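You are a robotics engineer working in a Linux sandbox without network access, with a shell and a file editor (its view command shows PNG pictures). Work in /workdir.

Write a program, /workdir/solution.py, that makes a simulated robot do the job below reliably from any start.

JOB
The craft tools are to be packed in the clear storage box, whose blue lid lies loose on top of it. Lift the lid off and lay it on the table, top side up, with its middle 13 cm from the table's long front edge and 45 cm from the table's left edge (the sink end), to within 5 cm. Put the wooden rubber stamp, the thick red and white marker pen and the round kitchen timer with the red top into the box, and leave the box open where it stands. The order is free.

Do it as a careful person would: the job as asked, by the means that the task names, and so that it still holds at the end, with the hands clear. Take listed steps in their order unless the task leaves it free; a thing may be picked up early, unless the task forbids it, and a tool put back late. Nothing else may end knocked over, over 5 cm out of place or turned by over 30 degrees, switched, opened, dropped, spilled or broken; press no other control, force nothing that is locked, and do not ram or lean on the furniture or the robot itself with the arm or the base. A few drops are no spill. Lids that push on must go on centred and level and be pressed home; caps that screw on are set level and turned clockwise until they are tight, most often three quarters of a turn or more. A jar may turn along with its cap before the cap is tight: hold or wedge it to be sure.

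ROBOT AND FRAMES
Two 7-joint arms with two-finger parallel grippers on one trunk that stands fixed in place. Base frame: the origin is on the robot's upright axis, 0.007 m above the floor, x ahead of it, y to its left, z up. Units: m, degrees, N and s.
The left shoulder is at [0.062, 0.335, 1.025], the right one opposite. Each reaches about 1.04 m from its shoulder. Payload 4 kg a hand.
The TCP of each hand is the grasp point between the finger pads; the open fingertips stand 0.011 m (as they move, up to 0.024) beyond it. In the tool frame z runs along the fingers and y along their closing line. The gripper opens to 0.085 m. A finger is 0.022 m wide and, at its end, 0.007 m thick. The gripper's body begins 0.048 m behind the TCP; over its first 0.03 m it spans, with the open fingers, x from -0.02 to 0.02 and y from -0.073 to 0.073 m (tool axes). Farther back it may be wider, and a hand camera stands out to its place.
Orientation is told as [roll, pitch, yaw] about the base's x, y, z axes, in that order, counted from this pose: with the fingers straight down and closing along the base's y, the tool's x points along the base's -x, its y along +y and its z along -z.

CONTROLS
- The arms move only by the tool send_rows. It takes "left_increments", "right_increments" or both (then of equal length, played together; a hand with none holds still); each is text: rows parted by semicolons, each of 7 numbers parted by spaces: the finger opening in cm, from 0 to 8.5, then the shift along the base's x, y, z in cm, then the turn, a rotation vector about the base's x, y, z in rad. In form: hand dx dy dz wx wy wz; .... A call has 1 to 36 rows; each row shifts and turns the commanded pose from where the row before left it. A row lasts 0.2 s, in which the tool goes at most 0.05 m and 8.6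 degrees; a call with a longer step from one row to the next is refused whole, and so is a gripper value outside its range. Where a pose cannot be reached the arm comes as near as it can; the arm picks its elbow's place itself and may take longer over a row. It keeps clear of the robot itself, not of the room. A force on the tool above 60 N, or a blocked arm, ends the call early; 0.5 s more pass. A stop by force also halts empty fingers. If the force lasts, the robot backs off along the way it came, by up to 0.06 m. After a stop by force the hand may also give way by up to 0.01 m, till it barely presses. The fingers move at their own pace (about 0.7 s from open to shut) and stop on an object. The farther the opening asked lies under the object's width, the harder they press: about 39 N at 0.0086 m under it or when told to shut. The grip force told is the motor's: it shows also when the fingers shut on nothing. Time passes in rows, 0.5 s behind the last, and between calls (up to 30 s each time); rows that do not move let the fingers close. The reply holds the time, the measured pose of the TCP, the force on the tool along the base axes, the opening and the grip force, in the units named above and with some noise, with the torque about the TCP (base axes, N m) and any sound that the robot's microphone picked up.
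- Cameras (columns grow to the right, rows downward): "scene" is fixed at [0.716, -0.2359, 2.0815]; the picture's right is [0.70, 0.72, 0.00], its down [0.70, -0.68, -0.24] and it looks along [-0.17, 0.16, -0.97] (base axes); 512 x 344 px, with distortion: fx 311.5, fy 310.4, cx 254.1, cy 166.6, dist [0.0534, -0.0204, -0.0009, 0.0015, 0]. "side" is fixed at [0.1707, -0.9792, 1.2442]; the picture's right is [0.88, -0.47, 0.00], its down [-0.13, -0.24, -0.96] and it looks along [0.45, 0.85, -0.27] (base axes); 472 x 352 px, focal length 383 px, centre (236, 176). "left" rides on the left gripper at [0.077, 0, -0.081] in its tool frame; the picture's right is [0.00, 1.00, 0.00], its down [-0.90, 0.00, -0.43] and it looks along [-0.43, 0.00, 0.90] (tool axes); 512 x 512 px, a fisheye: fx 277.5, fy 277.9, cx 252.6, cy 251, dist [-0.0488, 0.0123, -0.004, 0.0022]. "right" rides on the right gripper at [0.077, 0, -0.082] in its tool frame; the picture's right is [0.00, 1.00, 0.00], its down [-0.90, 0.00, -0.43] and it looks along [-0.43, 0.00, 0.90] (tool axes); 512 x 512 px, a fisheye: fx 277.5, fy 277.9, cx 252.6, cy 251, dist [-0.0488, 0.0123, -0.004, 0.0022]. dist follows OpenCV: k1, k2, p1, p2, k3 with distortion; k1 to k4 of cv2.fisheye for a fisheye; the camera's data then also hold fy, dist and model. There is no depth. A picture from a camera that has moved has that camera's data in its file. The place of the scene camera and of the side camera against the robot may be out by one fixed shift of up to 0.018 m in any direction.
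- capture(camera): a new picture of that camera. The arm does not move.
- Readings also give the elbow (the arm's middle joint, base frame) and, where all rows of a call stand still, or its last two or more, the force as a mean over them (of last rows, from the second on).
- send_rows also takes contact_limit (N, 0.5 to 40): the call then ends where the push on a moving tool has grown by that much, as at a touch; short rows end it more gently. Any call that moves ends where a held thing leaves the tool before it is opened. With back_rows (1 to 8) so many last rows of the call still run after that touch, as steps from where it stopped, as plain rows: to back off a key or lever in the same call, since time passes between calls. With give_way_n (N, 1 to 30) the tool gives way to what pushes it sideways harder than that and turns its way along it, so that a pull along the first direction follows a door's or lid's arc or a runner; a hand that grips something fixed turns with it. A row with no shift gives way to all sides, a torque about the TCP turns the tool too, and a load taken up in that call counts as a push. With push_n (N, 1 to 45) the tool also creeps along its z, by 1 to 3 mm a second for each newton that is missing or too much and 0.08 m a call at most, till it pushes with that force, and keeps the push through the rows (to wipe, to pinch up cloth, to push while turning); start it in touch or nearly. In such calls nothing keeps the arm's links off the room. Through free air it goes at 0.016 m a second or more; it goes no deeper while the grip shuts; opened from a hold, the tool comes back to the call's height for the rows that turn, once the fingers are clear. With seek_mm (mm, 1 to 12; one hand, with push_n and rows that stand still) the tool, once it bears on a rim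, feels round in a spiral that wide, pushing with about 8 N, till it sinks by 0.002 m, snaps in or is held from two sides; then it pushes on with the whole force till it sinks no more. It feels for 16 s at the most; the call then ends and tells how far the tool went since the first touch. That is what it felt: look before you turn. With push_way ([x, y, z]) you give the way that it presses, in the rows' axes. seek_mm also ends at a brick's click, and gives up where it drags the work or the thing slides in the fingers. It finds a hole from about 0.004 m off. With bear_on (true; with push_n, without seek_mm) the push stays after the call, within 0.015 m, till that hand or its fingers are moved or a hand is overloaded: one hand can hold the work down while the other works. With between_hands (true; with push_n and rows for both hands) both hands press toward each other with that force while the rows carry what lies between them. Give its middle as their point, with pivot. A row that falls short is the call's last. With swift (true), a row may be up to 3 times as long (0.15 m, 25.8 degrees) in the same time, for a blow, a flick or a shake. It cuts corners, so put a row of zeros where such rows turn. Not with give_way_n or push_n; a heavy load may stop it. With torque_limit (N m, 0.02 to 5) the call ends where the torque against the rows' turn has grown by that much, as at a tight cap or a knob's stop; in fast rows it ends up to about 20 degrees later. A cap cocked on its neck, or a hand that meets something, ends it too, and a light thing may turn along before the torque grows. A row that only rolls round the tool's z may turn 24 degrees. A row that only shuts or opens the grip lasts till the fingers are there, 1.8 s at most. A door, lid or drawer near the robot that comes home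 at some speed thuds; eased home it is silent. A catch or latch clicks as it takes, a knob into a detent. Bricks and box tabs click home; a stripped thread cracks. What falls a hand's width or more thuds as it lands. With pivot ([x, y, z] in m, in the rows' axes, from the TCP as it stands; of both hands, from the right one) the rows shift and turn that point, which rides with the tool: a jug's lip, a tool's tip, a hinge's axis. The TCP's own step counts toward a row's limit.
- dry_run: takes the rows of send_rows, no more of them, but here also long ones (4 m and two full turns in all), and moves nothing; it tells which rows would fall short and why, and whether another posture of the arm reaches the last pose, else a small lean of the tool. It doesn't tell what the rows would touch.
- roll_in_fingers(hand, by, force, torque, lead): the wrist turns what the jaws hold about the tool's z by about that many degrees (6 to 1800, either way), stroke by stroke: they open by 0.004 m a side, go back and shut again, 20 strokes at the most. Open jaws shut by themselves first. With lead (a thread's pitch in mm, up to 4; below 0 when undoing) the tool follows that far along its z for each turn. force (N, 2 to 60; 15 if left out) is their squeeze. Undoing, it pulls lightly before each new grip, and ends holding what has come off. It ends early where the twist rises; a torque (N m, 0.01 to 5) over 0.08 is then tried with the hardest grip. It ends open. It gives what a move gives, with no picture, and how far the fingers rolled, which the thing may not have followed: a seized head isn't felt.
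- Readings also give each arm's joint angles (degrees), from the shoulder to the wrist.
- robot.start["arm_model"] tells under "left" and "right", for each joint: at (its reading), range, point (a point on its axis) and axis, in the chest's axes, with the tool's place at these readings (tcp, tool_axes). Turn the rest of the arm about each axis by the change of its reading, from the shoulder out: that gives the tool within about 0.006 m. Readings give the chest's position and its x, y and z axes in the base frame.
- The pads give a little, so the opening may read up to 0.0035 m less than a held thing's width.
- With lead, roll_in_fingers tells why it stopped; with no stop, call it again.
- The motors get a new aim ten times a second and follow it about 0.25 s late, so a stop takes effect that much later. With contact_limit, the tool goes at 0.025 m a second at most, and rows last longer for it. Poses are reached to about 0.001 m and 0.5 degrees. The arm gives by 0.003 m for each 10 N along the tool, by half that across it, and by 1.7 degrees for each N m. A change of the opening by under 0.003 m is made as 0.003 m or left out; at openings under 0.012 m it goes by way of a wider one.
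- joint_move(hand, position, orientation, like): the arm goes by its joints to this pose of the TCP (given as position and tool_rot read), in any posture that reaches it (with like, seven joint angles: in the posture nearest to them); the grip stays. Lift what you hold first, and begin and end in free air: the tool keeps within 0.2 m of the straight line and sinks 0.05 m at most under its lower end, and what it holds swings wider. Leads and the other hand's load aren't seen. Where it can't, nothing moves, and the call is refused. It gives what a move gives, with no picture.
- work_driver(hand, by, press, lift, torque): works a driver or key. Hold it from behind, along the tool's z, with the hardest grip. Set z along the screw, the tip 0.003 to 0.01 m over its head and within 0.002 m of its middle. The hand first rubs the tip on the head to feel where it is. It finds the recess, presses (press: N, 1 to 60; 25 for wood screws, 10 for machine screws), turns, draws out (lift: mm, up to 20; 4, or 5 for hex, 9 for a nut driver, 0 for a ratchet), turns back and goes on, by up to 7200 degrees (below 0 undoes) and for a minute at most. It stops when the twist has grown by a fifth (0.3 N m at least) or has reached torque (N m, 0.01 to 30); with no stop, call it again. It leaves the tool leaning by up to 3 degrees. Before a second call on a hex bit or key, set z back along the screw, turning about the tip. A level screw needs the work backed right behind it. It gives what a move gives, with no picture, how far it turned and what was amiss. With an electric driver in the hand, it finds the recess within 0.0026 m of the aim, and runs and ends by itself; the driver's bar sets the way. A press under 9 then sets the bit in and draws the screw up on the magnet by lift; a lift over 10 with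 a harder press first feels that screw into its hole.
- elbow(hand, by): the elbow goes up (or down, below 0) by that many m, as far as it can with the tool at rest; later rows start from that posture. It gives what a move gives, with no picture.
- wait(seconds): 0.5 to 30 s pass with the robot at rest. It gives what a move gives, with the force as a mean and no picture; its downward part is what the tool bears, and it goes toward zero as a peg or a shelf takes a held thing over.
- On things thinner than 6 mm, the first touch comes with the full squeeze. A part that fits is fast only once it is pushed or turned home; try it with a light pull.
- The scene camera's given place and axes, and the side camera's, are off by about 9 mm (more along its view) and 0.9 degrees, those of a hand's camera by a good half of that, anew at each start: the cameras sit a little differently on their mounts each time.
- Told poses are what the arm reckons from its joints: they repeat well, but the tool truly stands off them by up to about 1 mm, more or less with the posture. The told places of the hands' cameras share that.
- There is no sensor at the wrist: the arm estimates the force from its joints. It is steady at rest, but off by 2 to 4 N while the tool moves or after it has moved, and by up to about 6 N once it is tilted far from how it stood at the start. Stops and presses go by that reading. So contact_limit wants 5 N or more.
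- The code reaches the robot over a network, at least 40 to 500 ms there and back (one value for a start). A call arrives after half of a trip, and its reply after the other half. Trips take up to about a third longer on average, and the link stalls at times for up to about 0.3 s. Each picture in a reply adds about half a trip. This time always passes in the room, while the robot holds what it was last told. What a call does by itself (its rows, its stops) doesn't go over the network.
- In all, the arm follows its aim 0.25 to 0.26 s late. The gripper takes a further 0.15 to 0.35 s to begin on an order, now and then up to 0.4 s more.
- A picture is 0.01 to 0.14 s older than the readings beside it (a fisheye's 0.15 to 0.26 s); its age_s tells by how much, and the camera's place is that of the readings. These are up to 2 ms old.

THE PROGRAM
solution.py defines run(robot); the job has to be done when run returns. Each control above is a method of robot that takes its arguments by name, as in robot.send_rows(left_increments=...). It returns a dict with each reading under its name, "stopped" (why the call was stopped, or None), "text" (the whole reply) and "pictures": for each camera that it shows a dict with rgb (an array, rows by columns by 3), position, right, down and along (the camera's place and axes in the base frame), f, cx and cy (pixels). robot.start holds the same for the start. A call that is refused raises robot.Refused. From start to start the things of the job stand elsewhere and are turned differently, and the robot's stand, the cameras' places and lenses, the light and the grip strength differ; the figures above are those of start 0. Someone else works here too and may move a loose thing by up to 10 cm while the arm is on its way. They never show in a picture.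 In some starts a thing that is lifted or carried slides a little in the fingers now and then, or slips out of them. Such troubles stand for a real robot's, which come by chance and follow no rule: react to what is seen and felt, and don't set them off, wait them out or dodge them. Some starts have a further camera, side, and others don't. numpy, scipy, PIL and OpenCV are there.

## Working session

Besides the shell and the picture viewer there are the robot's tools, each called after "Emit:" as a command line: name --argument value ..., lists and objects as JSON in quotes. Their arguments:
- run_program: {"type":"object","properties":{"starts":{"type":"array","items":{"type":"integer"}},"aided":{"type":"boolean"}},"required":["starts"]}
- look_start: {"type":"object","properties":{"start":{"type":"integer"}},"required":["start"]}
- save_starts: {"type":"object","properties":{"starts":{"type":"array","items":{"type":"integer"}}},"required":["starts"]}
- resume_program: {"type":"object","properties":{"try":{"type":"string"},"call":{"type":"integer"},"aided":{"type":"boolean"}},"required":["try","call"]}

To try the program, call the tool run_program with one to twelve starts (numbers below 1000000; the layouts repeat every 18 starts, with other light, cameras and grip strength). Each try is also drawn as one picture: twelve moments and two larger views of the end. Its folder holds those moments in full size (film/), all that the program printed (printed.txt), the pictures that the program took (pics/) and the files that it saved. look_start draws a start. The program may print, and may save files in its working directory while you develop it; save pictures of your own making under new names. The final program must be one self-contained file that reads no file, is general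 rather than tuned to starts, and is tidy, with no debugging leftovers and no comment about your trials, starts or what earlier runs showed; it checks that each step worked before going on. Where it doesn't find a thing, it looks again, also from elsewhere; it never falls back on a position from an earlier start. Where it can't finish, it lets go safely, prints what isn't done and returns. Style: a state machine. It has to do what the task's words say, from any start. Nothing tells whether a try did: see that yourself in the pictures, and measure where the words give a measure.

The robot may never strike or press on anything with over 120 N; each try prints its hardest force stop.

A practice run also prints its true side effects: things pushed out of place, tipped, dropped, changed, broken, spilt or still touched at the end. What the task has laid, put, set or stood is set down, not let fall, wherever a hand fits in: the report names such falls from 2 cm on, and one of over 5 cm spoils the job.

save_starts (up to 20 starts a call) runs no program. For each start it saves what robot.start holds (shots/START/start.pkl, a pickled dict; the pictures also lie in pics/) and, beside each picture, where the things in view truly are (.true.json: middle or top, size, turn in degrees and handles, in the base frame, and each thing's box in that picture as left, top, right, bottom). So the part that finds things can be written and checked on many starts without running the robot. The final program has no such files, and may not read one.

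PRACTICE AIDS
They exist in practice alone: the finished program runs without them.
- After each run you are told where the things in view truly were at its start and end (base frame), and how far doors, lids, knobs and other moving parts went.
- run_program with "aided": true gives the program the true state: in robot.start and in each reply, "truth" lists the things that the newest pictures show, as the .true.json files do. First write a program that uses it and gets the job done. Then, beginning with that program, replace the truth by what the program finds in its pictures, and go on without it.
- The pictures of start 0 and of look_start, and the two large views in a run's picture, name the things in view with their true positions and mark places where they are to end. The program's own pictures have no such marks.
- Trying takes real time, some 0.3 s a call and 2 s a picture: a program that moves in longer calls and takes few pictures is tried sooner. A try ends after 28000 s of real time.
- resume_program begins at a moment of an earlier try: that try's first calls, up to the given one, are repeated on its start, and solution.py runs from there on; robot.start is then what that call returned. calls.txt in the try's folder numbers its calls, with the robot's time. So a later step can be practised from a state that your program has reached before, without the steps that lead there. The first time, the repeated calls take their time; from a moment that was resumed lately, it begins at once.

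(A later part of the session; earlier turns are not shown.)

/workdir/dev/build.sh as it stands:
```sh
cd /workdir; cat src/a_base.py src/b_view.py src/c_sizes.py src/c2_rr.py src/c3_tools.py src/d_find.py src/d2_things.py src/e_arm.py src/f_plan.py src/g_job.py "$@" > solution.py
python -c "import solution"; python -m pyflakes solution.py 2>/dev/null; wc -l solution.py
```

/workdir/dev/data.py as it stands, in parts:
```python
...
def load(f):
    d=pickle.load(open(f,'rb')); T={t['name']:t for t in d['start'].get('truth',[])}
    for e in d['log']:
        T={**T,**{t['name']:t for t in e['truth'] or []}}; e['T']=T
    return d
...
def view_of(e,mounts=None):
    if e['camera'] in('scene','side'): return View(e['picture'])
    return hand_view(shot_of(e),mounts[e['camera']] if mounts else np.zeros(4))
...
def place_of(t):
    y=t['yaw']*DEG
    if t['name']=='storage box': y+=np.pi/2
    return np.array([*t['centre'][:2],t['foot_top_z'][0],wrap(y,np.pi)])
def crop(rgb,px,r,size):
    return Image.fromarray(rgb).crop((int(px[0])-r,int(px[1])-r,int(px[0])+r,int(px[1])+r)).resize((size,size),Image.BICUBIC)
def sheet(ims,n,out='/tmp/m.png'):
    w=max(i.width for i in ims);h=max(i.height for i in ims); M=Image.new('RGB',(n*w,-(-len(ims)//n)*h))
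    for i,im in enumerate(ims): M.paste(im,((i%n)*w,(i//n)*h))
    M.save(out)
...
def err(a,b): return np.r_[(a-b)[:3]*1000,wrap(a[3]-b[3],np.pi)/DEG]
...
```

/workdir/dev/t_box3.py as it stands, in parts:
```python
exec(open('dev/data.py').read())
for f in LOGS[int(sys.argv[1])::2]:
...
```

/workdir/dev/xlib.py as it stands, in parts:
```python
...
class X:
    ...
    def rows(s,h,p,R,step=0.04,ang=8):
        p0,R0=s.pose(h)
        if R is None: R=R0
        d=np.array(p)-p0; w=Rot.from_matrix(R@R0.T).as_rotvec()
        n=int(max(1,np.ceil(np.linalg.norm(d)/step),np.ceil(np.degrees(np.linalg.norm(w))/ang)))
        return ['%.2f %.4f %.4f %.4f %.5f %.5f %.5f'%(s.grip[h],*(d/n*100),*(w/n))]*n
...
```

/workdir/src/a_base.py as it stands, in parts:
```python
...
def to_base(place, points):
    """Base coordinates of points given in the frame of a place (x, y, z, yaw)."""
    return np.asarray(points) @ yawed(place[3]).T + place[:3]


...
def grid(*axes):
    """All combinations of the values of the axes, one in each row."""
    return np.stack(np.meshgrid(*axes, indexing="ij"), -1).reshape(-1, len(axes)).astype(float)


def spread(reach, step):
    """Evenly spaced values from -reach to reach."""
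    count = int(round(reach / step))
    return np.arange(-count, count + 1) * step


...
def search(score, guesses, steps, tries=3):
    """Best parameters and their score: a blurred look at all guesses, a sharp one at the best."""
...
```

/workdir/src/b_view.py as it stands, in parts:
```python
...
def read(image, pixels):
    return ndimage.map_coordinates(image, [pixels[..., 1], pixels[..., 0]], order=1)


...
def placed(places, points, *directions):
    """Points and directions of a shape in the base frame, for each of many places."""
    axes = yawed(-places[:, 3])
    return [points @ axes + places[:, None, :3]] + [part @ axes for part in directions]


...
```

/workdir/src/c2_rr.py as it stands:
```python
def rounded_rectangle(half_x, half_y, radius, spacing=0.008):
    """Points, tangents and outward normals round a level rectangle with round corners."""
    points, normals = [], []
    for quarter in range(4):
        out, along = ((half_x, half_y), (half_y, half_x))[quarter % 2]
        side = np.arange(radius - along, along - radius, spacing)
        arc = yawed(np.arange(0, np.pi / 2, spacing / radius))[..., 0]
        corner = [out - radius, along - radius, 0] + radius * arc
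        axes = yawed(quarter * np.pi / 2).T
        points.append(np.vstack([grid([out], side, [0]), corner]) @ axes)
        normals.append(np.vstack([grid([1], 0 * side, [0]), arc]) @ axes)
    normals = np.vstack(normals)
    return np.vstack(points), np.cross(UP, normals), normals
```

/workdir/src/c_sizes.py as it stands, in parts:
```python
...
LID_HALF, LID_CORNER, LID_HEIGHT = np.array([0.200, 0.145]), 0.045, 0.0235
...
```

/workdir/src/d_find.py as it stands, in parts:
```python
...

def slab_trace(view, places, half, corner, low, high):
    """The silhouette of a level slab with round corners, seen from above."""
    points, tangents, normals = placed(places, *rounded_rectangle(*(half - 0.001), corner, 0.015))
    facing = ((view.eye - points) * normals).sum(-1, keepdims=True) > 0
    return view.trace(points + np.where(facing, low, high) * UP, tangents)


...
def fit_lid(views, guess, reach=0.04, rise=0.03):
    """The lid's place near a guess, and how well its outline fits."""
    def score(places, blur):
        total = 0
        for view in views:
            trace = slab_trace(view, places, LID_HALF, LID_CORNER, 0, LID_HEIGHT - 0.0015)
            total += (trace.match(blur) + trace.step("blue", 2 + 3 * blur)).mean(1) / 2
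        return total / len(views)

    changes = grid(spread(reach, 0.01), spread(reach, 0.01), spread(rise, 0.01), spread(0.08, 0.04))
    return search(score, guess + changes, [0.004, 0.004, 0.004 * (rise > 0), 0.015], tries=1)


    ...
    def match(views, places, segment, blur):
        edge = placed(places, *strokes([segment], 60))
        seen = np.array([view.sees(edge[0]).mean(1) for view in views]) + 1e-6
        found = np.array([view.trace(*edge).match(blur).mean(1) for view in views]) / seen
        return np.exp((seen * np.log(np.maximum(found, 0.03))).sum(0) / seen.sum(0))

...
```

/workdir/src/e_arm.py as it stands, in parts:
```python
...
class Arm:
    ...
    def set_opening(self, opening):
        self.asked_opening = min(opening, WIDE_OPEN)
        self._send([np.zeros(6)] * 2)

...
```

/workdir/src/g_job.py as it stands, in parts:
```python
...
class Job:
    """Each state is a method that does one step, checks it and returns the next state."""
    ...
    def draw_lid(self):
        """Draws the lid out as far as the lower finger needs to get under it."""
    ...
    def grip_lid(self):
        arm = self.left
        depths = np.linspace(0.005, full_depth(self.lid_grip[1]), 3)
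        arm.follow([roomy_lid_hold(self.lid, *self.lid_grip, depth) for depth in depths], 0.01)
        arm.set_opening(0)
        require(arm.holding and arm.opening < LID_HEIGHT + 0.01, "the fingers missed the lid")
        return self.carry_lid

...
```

```bash
cd /workdir && grep -E "fit_table|fit_lid|fit_box" runs/019_start15/trace.txt | head -8; grep -B22 -m1 "STATE carry_lid" runs/019_start6/trace.txt | cut -c1-150;  grep -A60 "STATE carry_lid" runs/019_start6/trace.txt | sed -n 38,75p | cut -c1-150; sed -n 24,28p runs/019_start6/calls.txt | cut -c1-600; python - <<'E'
import pickle
d=pickle.load(open('runs/019_start6/log.pkl','rb'))
for e in d['log']:
    if e['tag']=='reach_lid': print(e['n'],e['read'])
E
```

```text
   > fit_lid [0.443  0.1005 1.027  0.0644] 0.52 0.4s
   > fit_box [ 0.356   0.1     0.785  -0.0031] 0.14 1.8s
   > fit_table [ 0.1826  0.9915  0.785  -0.001 ] 0.15 0.6s
   > fit_lid [0.4425 0.1    1.0265 0.0625] 0.55 1.1s
   > fit_box [0.548  0.1078 0.7845 0.0625] 0.13 4.6s
   > fit_table [0.251  0.9698 0.7845 0.0819] 0.58 0.9s
   > fit_lid [0.442  0.103  1.0255 0.0681] 0.56 0.1s
   > fit_lid [0.4415 0.1025 1.0265 0.0663] 0.52 0.2s
   13 capture left #6
   > find_mount [ 0.0045  0.0019 -0.0126  0.0013] 0.9s
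   > fit_lid [ 0.618  -0.0535  1.027  -0.11  ] 0.48 1.1s
   > fit_box [ 0.5983 -0.0512  0.785  -0.1163] 0.10 0.5s
   > fit_table [ 0.564   0.8643  0.785  -0.0772] 0.46 1.1s
STATE reach_lid  
   > choose_lid_hold [0. 0.] 0.1s
   14 l 45.8 [0.4496, 0.0596, 1.2068] F [-0.8, -0.7, -6.3] 0.0851 0.0 [0.618, -0.053, 1.041] 174.0 0  
   16 l 47.7 [0.3997, -0.0288, 1.1088] F [-1.2, 1.7, -5.2] 0.0851 0.0 [0.618, -0.053, 1.041] 174.0 0  
   17 capture left #7
   > fit_lid [ 0.623  -0.0645  1.02   -0.1   ] 0.52 0.1s
   18 l 49.1 [0.3992, -0.0296, 1.0386] F [0.0, 0.9, -5.1] 0.0851 0.1 [0.618, -0.053, 1.041] 174.0 0  
   19 capture left #8
   > fit_lid [ 0.63   -0.0655  1.0215 -0.1   ] 0.41 0.2s
STATE draw_lid  
   20 l 51.0 [0.4328, -0.0456, 1.0332] F [0.0, 0.7, -7.4] 0.0851 0.1 [0.618, -0.053, 1.041] 174.0 0  
   21 l 53.2 [0.4321, -0.0456, 1.0408] F [-3.7, 2.2, 3.5] 0.0233 36.9 [0.618, -0.053, 1.041] 174.0 0  
   22 l 55.1 [0.3904, -0.0401, 1.0356] F [5.4, -0.5, 10.2] 0.0237 37.7 [0.576, -0.047, 1.046] 174.0 3  
   23 l 57.8 [0.3921, -0.0401, 1.0418] F [-0.6, 0.4, -8.1] 0.0603 0.1 [0.577, -0.046, 1.041] 174.0 0  
STATE grip_lid  
   24 l 59.6 [0.4205, -0.0467, 1.0216] F [-5.5, 1.6, 1.5] 0.0614 4.6 [0.612, -0.046, 1.041] 176.0 0  
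   25 l 61.2 [0.4191, -0.0465, 1.0382] F [-9.9, 2.8, 31.3] 0.0237 37.4 [0.617, -0.046, 1.051] 176.0 4  
STATE carry_lid  
   > fit_table [ 0.5646  0.8645  0.7865 -0.0775] 0.54 0.5s
STATE reach_lid  
   > choose_lid_hold [0. 0.] 0.0s
   50 l 124.0 [0.4504, 0.0602, 1.2085] F [-0.5, 1.3, -6.3] 0.0851 0.1 [0.615, -0.059, 1.041] 172.0 0  
   52 l 125.9 [0.3967, -0.0299, 1.1096] F [-1.0, 0.7, -4.2] 0.0851 0.0 [0.615, -0.059, 1.041] 172.0 0  
   53 capture left #18
   > fit_lid [ 0.619  -0.0705  1.0195 -0.1332] 0.55 0.2s
   54 l 127.3 [0.3971, -0.0293, 1.0407] F [-0.2, 0.7, -5.6] 0.0851 0.1 [0.615, -0.059, 1.041] 172.0 0  
   55 capture left #19
   > fit_lid [ 0.617  -0.071   1.0225 -0.1257] 0.38 0.3s
STATE draw_lid  
   56 l 129.2 [0.4206, -0.0458, 1.0348] F [0.0, 1.9, -5.7] 0.0851 0.0 [0.615, -0.059, 1.041] 172.0 0  
   57 l 131.2 [0.4202, -0.0455, 1.0408] F [-3.1, 2.4, 4.5] 0.0229 38.6 [0.615, -0.059, 1.041] 172.0 0  
   58 l 133.0 [0.3896, -0.0414, 1.0381] F [3.8, 0.5, 9.8] 0.0233 37.8 [0.584, -0.055, 1.046] 172.0 2  
   59 l 135.9 [0.3903, -0.0414, 1.0404] F [-0.3, 1.6, -8.4] 0.0599 0.0 [0.584, -0.055, 1.041] 172.0 0  
STATE grip_lid  
   60 l 137.7 [0.4234, -0.0481, 1.0225] F [-1.4, -0.2, -1.9] 0.0607 2.3 [0.62, -0.055, 1.041] 174.0 0  
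   61 l 139.5 [0.4215, -0.0482, 1.0404] F [-7.6, 2.8, 26.2] 0.0233 37.8 [0.623, -0.055, 1.042] 174.0 0  
STATE carry_lid  
   > choose_lid_rest [ 0.6394  0.4073  0.7805 -0.2869] 0.1s
   62 l 143.3 [0.4236, -0.0478, 1.1725] F [0.0, 0.8, -7.8] 0.0229 38.0 [0.606, -0.054, 1.097] 173.0 22  
   63 l 149.1 [0.4832, 0.4866, 1.1905] F [0.3, 1.9, -8.3] 0.0211 38.6 [0.64, 0.431, 1.086] 155.0 32  
   64 l 152.2 [0.4837, 0.4511, 0.94] F [-0.8, 2.8, -7.2] 0.0226 37.8 [0.659, 0.397, 0.87] 158.0 21  
   65 l 155.2 [0.4814, 0.453, 0.8377] F [-7.1, 4.7, -5.7] 0.0233 37.5 [0.666, 0.397, 0.819] 159.0 6  
   66 l 157.8 [0.4833, 0.4508, 0.8001] F [-7.5, 3.8, -5.3] 0.0229 37.9 [0.668, 0.396, 0.8] 159.0 0  
STATE leave_lid  
   67 l 159.9 [0.4834, 0.451, 0.8002] F [-0.8, 1.5, -5.8] 0.0599 0.1 [0.668, 0.396, 0.8] 159.0 0  
   68 l 161.9 [0.4041, 0.4726, 0.7984] F [-1.0, 2.3, -7.5] 0.0599 0.1 [0.668, 0.396, 0.8] 159.0 0  
   69 l 164.9 [0.4045, 0.5529, 1.089] F [-2.0, 0.4, -3.9] 0.0599 0.0 [0.668, 0.396, 0.8] 159.0 0  
STATE check_lid  
   70 capture left #20
   > fit_lid [ 0.6709  0.4008  0.7805 -0.3644] 0.73 0.1s
STATE find_tools  []
   71 r 168.3 [0.4785, -0.1508, 1.1964] F [-1.9, 0.0, 0.3] 0.0851 0.1 [0.668, 0.396, 0.8] 159.0 0  
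   72 capture right #21
   73 r 170.7 [0.5377, -0.3717, 1.1265] F [-1.2, -0.6, -0.5] 0.0851 0.1 [0.668, 0.396, 0.8] 159.0 0  
   74 capture right #22
   75 r 174.0 [0.5583, -0.61, 1.0965] F [-0.4, 0.7, 0.9] 0.0851 0.1 [0.668, 0.396, 0.8] 159.0 0  
24 59.6 s send_rows
25 61.2 s send_rows
26 65.0 s send_rows
27 67.3 s send_rows
28 70.5 s send_rows
17 {'left_position': [0.3997, -0.0288, 1.1088], 'left_tool_rot': [65.3, 0.4, -96.2], 'left_wrist_force': [-1.2, 1.7, -5.2], 'left_moment': [-0.08, -0.85, -0.09], 'left_opening': 0.0851, 'left_grasp_force': 0.0, 'left_joint angles': [74.1, 12.6, -6.4, 116.5, -99.8, -63.9, -32.7], 'left_elbow': [0.0898, 0.244, 1.4359], "left joints allow a turn about the tool's z of": [200.0, -140.0]}
19 {'left_position': [0.3992, -0.0296, 1.0386], 'left_tool_rot': [65.2, -0.1, -96.2], 'left_wrist_force': [0.0, 0.9, -5.1], 'left_moment': [-0.01, -0.75, -0.03], 'left_opening': 0.0851, 'left_grasp_force': 0.1, 'left_joint angles': [74.7, 20.4, -6.1, 122.7, -92.2, -62.7, -48.8], 'left_elbow': [0.104, 0.1899, 1.419], "left joints allow a turn about the tool's z of": [220.0, -120.0]}
53 {'left_position': [0.3967, -0.0299, 1.1096], 'left_tool_rot': [64.9, -0.1, -98.0], 'left_wrist_force': [-1.0, 0.7, -4.2], 'left_moment': [-0.06, -0.59, -0.01], 'left_opening': 0.0851, 'left_grasp_force': 0.0, 'left_joint angles': [71.3, 11.5, -9.4, 117.5, -98.9, -62.6, -32.6], 'left_elbow': [0.0921, 0.2529, 1.4369], "left joints allow a turn about the tool's z of": [200.0, -140.0], 'left_mean force': [-1.37, 0.24, -6.46], 'left hand out of reach, approached as far as the arm can': "row 1 (row 1: the arm can't take that pose from this posture; short by 0.0 m and 4.0 degrees)"}
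55 {'left_position': [0.3971, -0.0293, 1.0407], 'left_tool_rot': [64.9, 0.0, -98.5], 'left_wrist_force': [-0.2, 0.7, -5.6], 'left_moment': [0.03, -0.79, -0.03], 'left_opening': 0.0851, 'left_grasp_force': 0.1, 'left_joint angles': [74.7, 18.9, -5.6, 124.3, -90.5, -60.6, -48.6], 'left_elbow': [0.101, 0.2001, 1.4229], "left joints allow a turn about the tool's z of": [220.0, -120.0], 'left_mean force': [-1.37, 0.24, -6.46], 'left hand out of reach, approached as far as the arm can': "row 1 (row 1: the arm can't take that pose from this posture; short by 0.0 m and 4.0 degrees)"}
```

View /workdir/runs/019_start6/film.png

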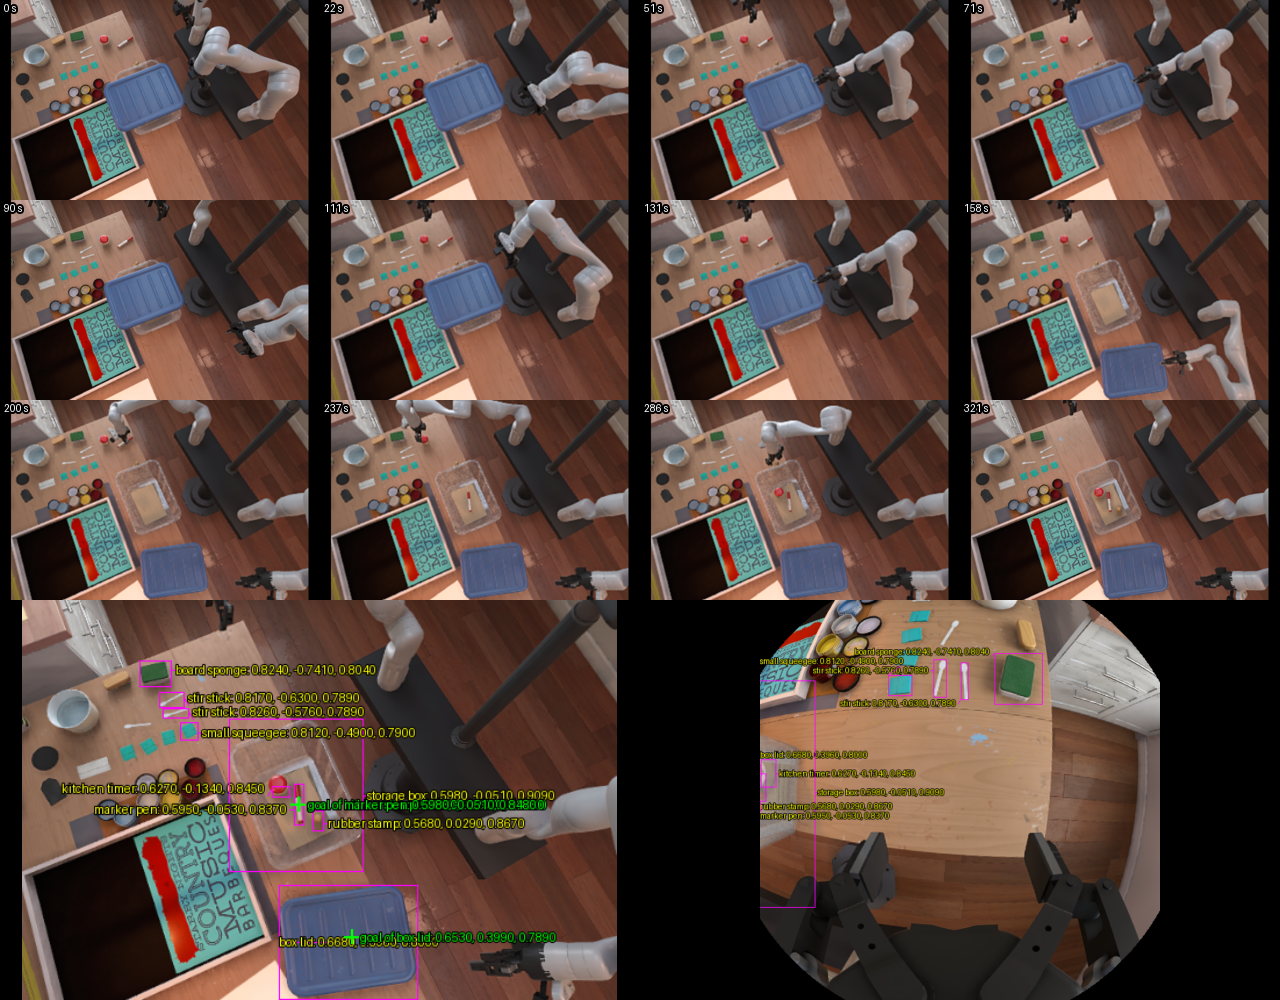

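```bash
cd /workdir && cat > dev/t_lid3.py <<'E'
exec(open('dev/data.py').read())
ims=[]
for f in sorted(glob.glob('runs/019*/log.pkl')):
    d=load(f); m=d['mounts']; es=[e for e in d['log'] if e['tag']=='reach_lid'][:2]
    if not es: continue
    i=[e['n'] for e in d['log']].index(es[0]['n']); sv=[view_of(e,m) for e in d['log'][i-6:i]]
    tr=place_of(es[0]['T']['box lid']); vs=[view_of(e,m) for e in es]; close=[sv[0],sv[2],sv[5]]
    a=fit_lid(close,tr); b=fit_lid(vs,a[0],0.03,0.01); c=fit_lid(vs+close,a[0],0.01,0.01)
    print(f[9:-8],m['left']*1000,*[x for r in(a,b,c) for x in(err(r[0],tr),'%.2f'%r[1])])
    if f[14:-8] in('6','7'):
        for v in vs:
            im=Image.fromarray(v.rgb); dr=ImageDraw.Draw(im)
            for p,col in((b[0],(0,255,0)),(tr,(255,255,0))):
                for q in slab_trace(v,p[None],LID_HALF,LID_CORNER,0,LID_HEIGHT-.0015).pixels[0]: dr.ellipse((q[0]-.7,q[1]-.7,q[0]+.7,q[1]+.7),col)
            ims.append(im.crop((100,0,420,400)).resize((640,800),Image.BICUBIC))
        if f[14:-8]=='6': ims.append(Image.fromarray((255*np.dstack([np.abs(v.maps['edges'])]*2+[v.maps['blue']])).astype(np.uint8)).crop((100,0,420,400)).resize((640,800)))
sheet(ims[:3],3)
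E
python dev/t_lid3.py | sed 's/  */ /g'
```

```text
start10 [-4. -1.2 -5.6 -1.2] [ 0.5 0. 1. -0.4] 0.60 [ 5. 3.5 -2.5 0. ] 0.54 [ 0. 0.5 -0.5 -0.2] 0.56
start15 [-1.1 1.6 -4.1 12.5] [ 1.5 0. 0.5 -0.4] 0.55 [ 0.5 2.5 0.5 -0.3] 0.52 [ 0.5 0.5 0.5 -0.6] 0.51
start24 [-2.1 1.2 0.9 -2.5] [-1. 0. -1.5 0.1] 0.59 [ 0.5 1.5 -3. -0.1] 0.46 [-1. 0. -1.5 0.1] 0.52
start28 [-0.5 -1.6 12.2 -2.5] [ 0.5 -0.5 -1. -0.1] 0.58 [-0.5 -1.5 1. -0.1] 0.60 [ 0.5 -0.5 0.5 -0.1] 0.57
start30 [-4.9 5.6 7.1 3.8] [ 1. -0.5 -0.5 0. ] 0.54 [ 0.5 3. -0.5 0.2] 0.53 [ 1. -0.5 -1. 0. ] 0.51
start6 [ 4.5 1.9 -12.8 0. ] [ 0. -0.5 -3.5 -0.4] 0.48 [ 3. 5. -5.5 0.3] 0.42 [ 1. -0.5 -4.5 -0.3] 0.41
start7 [ 2.4 3.6 -5.2 2.5] [ 1. 4. -5.5 -0.2] 0.38 [ 0.5 1.5 -0. 0.1] 0.53 [0.5 1. 0. 0. ] 0.45
start8 [ -8.1 0.5 -4.5 -12.5] [ 0.5 -1. 1. 0.5] 0.56 [-1.5 1.5 1. 1.1] 0.46 [ 0. -1. 1. 0.4] 0.49
start9 [ 2.4 -1. -1.9 -7.5] [ 1.5 -2.5 1. 0.4] 0.55 [-1.5 1.5 2. 1.6] 0.51 [ 1. -2. 2. 0.3] 0.48
```

View /tmp/m.png

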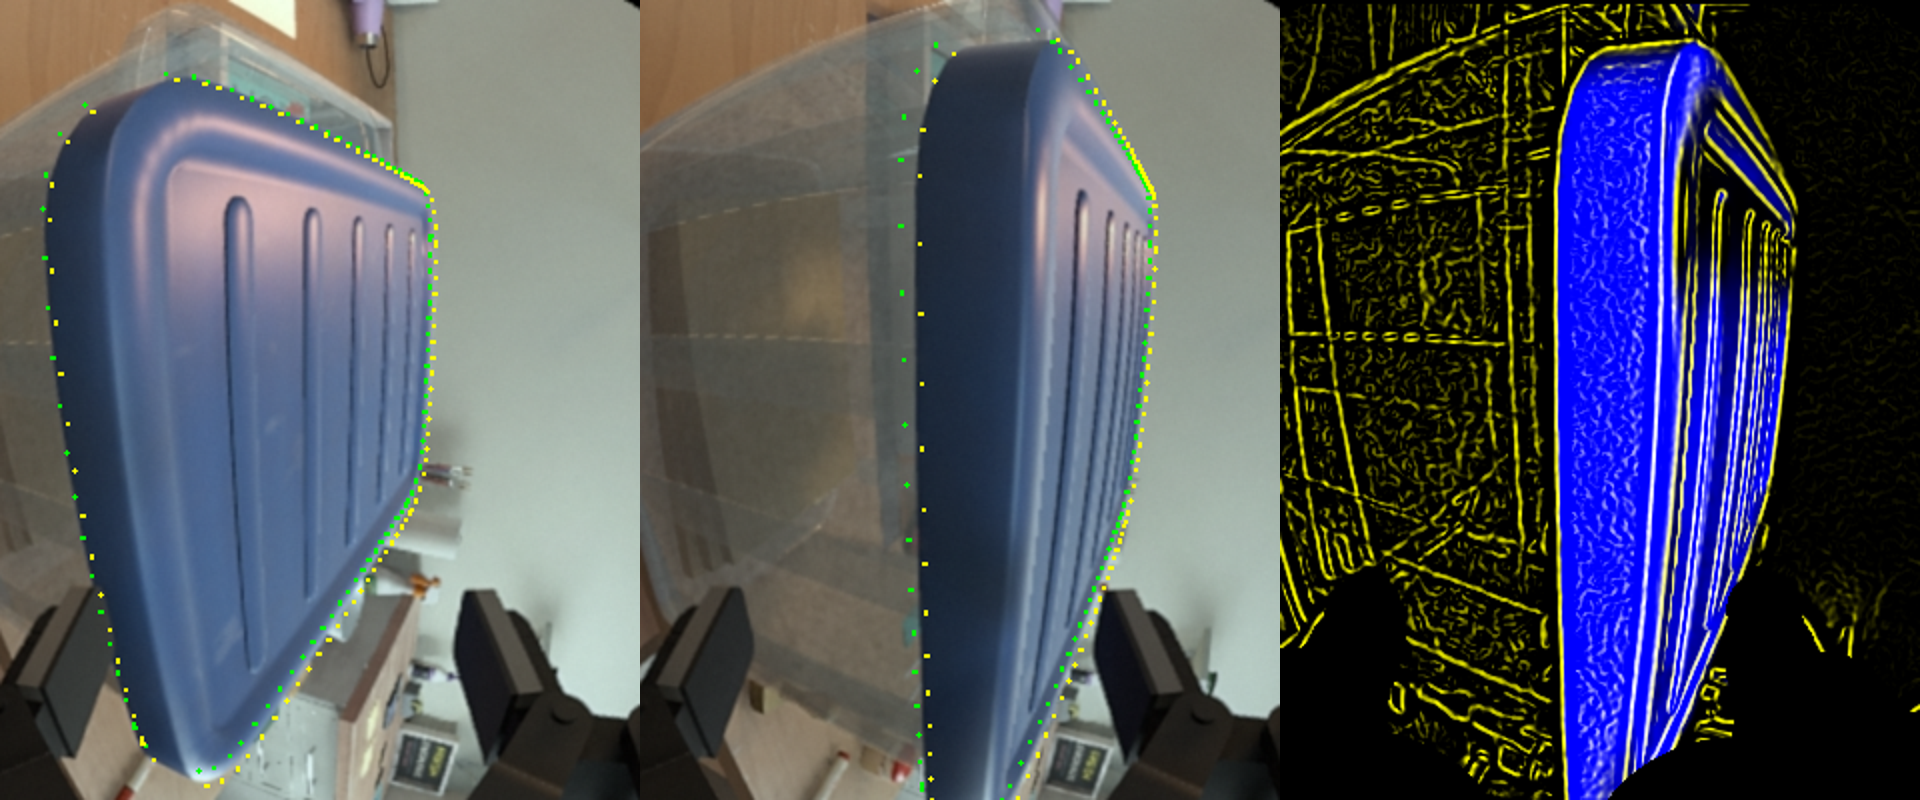

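```bash
cd /workdir && python - <<'E'
s=open('src/d_find.py').read()
s=s.replace('''    """The lid's place near a guess, and how well its outline fits."""
    def score(places, blur):
        total = 0
        for view in views:
            trace = slab_trace(view, places, LID_HALF, LID_CORNER, 0, LID_HEIGHT - 0.0015)
            total += (trace.match(blur) + trace.step("blue", 2 + 3 * blur)).mean(1) / 2
        return total / len(views)

    changes = grid(spread(reach, 0.01), spread(reach, 0.01), spread(rise, 0.01), spread(0.08, 0.04))
    return search(score, guess + changes, [0.004, 0.004, 0.004 * (rise > 0), 0.015], tries=1)
''','''    """The lid's place near a guess, and how well its outline fits; near edges count most."""
    outline = to_base(guess, slab_outline(LID_HALF, LID_CORNER)[0])
    weights = np.array([1 / ((outline - view.eye) ** 2).sum(1) for view in views])

    def score(places, blur):
        total = 0
        for view, weight in zip(views, weights):
            trace = slab_trace(view, places, LID_HALF, LID_CORNER, 0, LID_HEIGHT - 0.0015)
            total += (trace.match(blur) + trace.step("blue", 2 + 3 * blur)) @ weight / 2
        return total / weights.sum()

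    step = reach / 4
    changes = grid(*(spread(size, step) for size in (reach, reach, rise)), spread(2 * reach, reach))
    steps = np.array([0.4, 0.4, 0.4 * (rise > 0), 1.5]) * step
    return search(score, guess + changes, steps, tries=1)
''')
s=s.replace('''def slab_trace(''','''def slab_outline(half, corner):
    return rounded_rectangle(*(half - 0.001), corner, 0.015)


def slab_trace(''',1).replace("placed(places, *rounded_rectangle(*(half - 0.001), corner, 0.015))","placed(places, *slab_outline(half, corner))")
open('src/d_find.py','w').write(s)
s=open('dev/t_lid3.py').read()
s=s.replace("b=fit_lid(vs,a[0],0.03,0.01); c=fit_lid(vs+close,a[0],0.01,0.01)","b=fit_lid(vs,a[0],0.012,0.009); c=fit_lid(vs[:1],a[0],0.012,0.009); e=fit_lid(vs[:1],a[0]+[.04,.0,0,0],0.012,0.009);g=fit_lid(vs[:1],a[0]+[.0,.04,0,0],0.012,0.009)").replace("for r in(a,b,c)","for r in(a,b,c,e,g)").replace("m['left']*1000,","")
open('dev/t_lid3.py','w').write(s)
E
python dev/t_lid3.py | sed 's/  */ /g'
cat > /tmp/x.py <<'E'

def run(robot):
    j=Job(robot); a=j.left
    old=robot.send_rows
    class P:
        start=robot.start; Refused=robot.Refused
        def send_rows(s,**k):
            r=old(**k); rows=np.array([[float(x) for x in l.split()] for l in k['left_increments'].split(';')])
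            print('SENT',len(rows),rows[0,0],rows[:,1:].sum(0).round(3)); print('  ',r['time_s'],r['left_position'],r['left_tool_rot'],r['left_wrist_force'],r['left_moment'],r['left_opening'],r['left_joint angles'],{k:v for k,v in r.items() if 'reach' in k or 'gave' in k or 'note' in k}, [k for k in r if k not in robot.start]); return r
    a.robot=P()
    j.lid=np.array([0.63,-0.0655,1.0215,-0.1]); j.box=np.array([0.5983,-0.0512,0.7795,-0.1163]); j.lid_grip=(0,0)
    j.draw_lid(); a.set_opening(0.06); j.grip_lid(); a.set_opening(0)
E
bash dev/build.sh /tmp/x.py
```

```text
start10 [ 0.5 0. 1. -0.4] 0.66 [-0.6 -0.5 0.4 -0.3] 0.57 [ 2.4 3.6 -4.2 -0.1] 0.58 [27.2 8.4 -4.9 -0.5] 0.45 [-9.2 24.1 4.7 -0.3] 0.34
start15 [ 2. 0. 0.5 -0.4] 0.61 [-0.1 2. 0.8 -0.4] 0.67 [ 0.8 2.1 -0.1 -0.4] 0.64 [36.3 1.4 -5.7 0.3] 0.43 [ 10.2 27.8 -11.1 0.2] 0.49
start24 [-1. 0. -1. 0.1] 0.66 [ 3. 0.3 -2.2 -0.5] 0.51 [ 1.1 2.4 -3.8 -0.1] 0.62 [26.9 1. -5.4 -0.1] 0.41 [-2.3 23.1 2.9 -0.1] 0.39
start28 [ 0.5 -0.5 -0.5 0. ] 0.66 [-0.4 -2.3 1. -0.2] 0.66 [ 0.5 -0. -0.7 -0.2] 0.67 [ 31.2 15.1 -11.7 -0.3] 0.43 [-13.3 23.9 11.2 -0.2] 0.44
start30 [ 1. -0.5 0. -0.1] 0.61 [ 5.2 4. -2.1 -0.2] 0.46 [-0.2 2.8 -0.5 0.2] 0.58 [28.6 3.7 -2.1 0.5] 0.38 [ 12.7 19.1 -13. 0.1] 0.47
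start6 [ 0.5 -0.5 -3. -0.3] 0.56 [ 5.3 1.2 -4.5 -1. ] 0.43 [ 4.5 5.5 -7.3 -0. ] 0.54 [ 31.8 -13.7 -12.5 0.1] 0.47 [-4.2 27.2 5.8 -0. ] 0.41
start7 [ 1. 3.5 -5. -0.3] 0.45 [-0.2 -0.9 0.4 -0.1] 0.60 [ 3.7 4.4 -4.7 -0.1] 0.53 [25.9 5.3 -4.7 -0.1] 0.46 [-5.1 27.3 5.9 -0.1] 0.38
start8 [ 0.5 -1. 1. 0.5] 0.61 [ 0.3 -9. -1.1 1.4] 0.40 [ 2.3 -11.9 -5.7 1.2] 0.52 [ 28.8 -17.4 -5.4 1.3] 0.48 [-2.7 24.6 8.2 1.1] 0.37
start9 [ 1.5 -2.5 1.5 0.4] 0.60 [0. 2.3 0. 1.7] 0.57 [-1.5 1.1 1.8 1.5] 0.61 [ 27.6 -10.9 -4.5 1.2] 0.44 [-6.9 25. 5.1 1.3] 0.36
1406 solution.py
```

Emit:
resume_program --try "019_start6" --call 18

```text
start 6: the program ran to its end; ended at 63 s after 8 calls; force stops 0; side effects: blank box lid is still touched; picture: runs/020_start6/film.png
truly, at the start (base frame, m): box lid middle [0.618, -0.053, 1.041], turned 174.0 degrees; kitchen timer middle [0.664, -0.611, 0.805], turned -91.0 degrees; storage box middle [0.598, -0.051, 0.909], turned 84.0 degrees; rubber stamp middle [0.544, -0.329, 0.827], turned 155.0 degrees; marker pen middle [0.537, -0.54, 0.797], turned -172.0 degrees
truly, at the end (base frame, m): box lid middle [0.614, -0.044, 1.054], turned 176.0 degrees; kitchen timer middle [0.664, -0.611, 0.805], turned -91.0 degrees; storage box middle [0.598, -0.051, 0.909], turned 84.0 degrees; rubber stamp middle [0.544, -0.329, 0.827], turned 155.0 degrees; marker pen middle [0.537, -0.54, 0.797], turned -172.0 degrees; plywood blank middle [0.607, -0.043, 0.822], turned 87.0 degrees; plywood blank middle [0.602, -0.051, 0.81], turned 84.0 degrees; plywood blank middle [0.597, -0.059, 0.798], turned 81.0 degrees; dial middle [0.664, -0.611, 0.835], turned to 0.0 degrees (shut 0.0, open 355.0); small squeegee middle [0.812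, -0.49, 0.79], turned 90.0 degrees; stir stick middle [0.826, -0.576, 0.789], turned -10.0 degrees; stir stick middle [0.817, -0.63, 0.789], turned 3.0 degrees
truly, parts that move: dial turns from 0 (shut) to 355 (open) degrees: 0 at the start, 0 to 0 on the way, 0 at the end
SENT 5 8.5 [ 3.379 -1.623 -0.545 -0.043 -0.431  0.008]
   50.7 [0.4331, -0.0463, 1.0333] [89.9, -0.2, -95.9] [-1.0, 1.8, -6.0] [-0.03, -0.88, -0.13] 0.0851 [80.1, 41.4, 1.3, 125.4, -73.8, -85.3, -77.8] {} []
SENT 2 0.0 [0. 0. 0. 0. 0. 0.]
   52.8 [0.4324, -0.0459, 1.0409] [91.0, -0.3, -95.8] [-2.5, 2.6, 5.6] [0.07, -1.27, -0.33] 0.0233 [80.4, 41.2, 1.6, 125.4, -73.8, -86.2, -77.7] {} ['left_mean force', 'right_mean force']
SENT 7 0.0 [-4.664e+00  4.910e-01 -7.650e-01  7.000e-03  1.700e-02  1.000e-03]
   54.8 [0.3891, -0.0404, 1.0363] [91.1, -0.1, -95.6] [3.2, -0.3, 13.7] [0.04, -1.84, -0.01] 0.0233 [85.6, 41.8, -0.8, 127.2, -80.5, -89.8, -79.1] {} []
SENT 2 6.0 [0. 0. 0. 0. 0. 0.]
   57.3 [0.391, -0.0405, 1.0417] [92.3, -0.4, -95.5] [-2.1, 1.3, -6.2] [0.02, -0.96, -0.26] 0.0599 [85.7, 41.9, -0.2, 127.1, -80.1, -90.6, -79.5] {'left hand out of reach, approached as far as the arm can': "row 1 (row 1: the arm can't take that pose from this posture; short by 0.0 m and 4.0 degrees)"} ['left_mean force', 'left hand out of reach, approached as far as the arm can', 'right_mean force']
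SENT 2 6.0 [0. 0. 0. 0. 0. 0.]
   58.4 [0.391, -0.0405, 1.0418] [92.3, -0.4, -95.5] [-2.1, 1.2, -6.3] [0.02, -0.96, -0.25] 0.0599 [85.7, 41.9, -0.2, 127.1, -80.1, -90.6, -79.5] {} ['left_mean force', 'right_mean force']
SENT 6 6.0 [ 3.655 -0.469 -0.855  0.011  0.039 -0.004]
   60.2 [0.4213, -0.0463, 1.0213] [90.6, 0.2, -96.0] [-3.1, 1.8, 3.5] [-0.11, -0.83, -0.22] 0.0614 [81.8, 43.9, 1.2, 125.9, -75.2, -87.1, -80.2] {} []
SENT 2 0.0 [0. 0. 0. 0. 0. 0.]
   61.8 [0.4188, -0.0464, 1.0377] [93.4, -0.4, -95.5] [-10.6, 3.4, 31.6] [0.19, -2.07, -0.3] 0.0237 [82.7, 43.9, 1.9, 125.4, -75.7, -89.4, -80.3] {} ['left_mean force', 'right_mean force']
SENT 2 0.0 [0. 0. 0. 0. 0. 0.]
   62.7 [0.4189, -0.0464, 1.0378] [93.4, -0.4, -95.5] [-10.3, 3.3, 31.8] [0.19, -2.08, -0.31] 0.0237 [82.7, 43.9, 1.9, 125.4, -75.6, -89.4, -80.3] {} ['left_mean force', 'right_mean force']
```

```bash
cd /workdir && ls && ls src dev runs | head -120 && cat dev/build.sh && wc -l src/*
```

```text
dev
pics
runs
shots
solution.py
src
start0
tools_truth.py
dev:
ba.py
build.sh
build_aided.sh
cam.py
data.py
e1.py
e2.py
e3.py
e4.py
e5.py
job1.py
k1.py
mont.py
moved.py
ortho.py
run2.sh
slip.py
spy.py
sum_fit.py
t_all.py
t_box2.py
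t_box3.py
t_chroma.py
t_col.py
t_fit.py
t_fit2.py
t_glob.py
t_lid.py
t_lid2.py
t_lid3.py
t_maps.py
t_mount.py
t_mount2.py
t_mount3.py
t_mount4.py
t_prof.py
t_rests.py
t_shape.py
t_show.py
t_spots.py
t_tab.py
xlib.py

runs:
002_start0
003_start0
004_start0
005_start0
006_start0
008_start0
008_start14
009_start14
010_start14
011_start0
011_start14
011_start15
011_start16
012_start1
012_start15
012_start2
012_start3
012_start4
012_start5
014_start15
015_start123
015_start24
015_start25
015_start26
015_start27
015_start28
015_start29
015_start30
015_start31
015_start35
016_start123
017_start123
017_start15
017_start22
018_start0
018_start22
019_start10
019_start123
019_start15
019_start24
019_start28
019_start30
019_start6
019_start7
019_start8
019_start9
020_start6

src:
a_base.py
b_view.py
c2_rr.py
c3_tools.py
c_sizes.py
d2_things.py
d_find.py
e_arm.py
f_plan.py
g_job.py
cd /workdir; cat src/a_base.py src/b_view.py src/c_sizes.py src/c2_rr.py src/c3_tools.py src/d_find.py src/d2_things.py src/e_arm.py src/f_plan.py src/g_job.py "$@" > solution.py
python -c "import solution"; python -m pyflakes solution.py 2>/dev/null; wc -l solution.py
  198 src/a_base.py
  186 src/b_view.py
   15 src/c2_rr.py
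   70 src/c3_tools.py
   19 src/c_sizes.py
  104 src/d2_things.py
   95 src/d_find.py
  120 src/e_arm.py
  196 src/f_plan.py
  391 src/g_job.py
 1394 total
```

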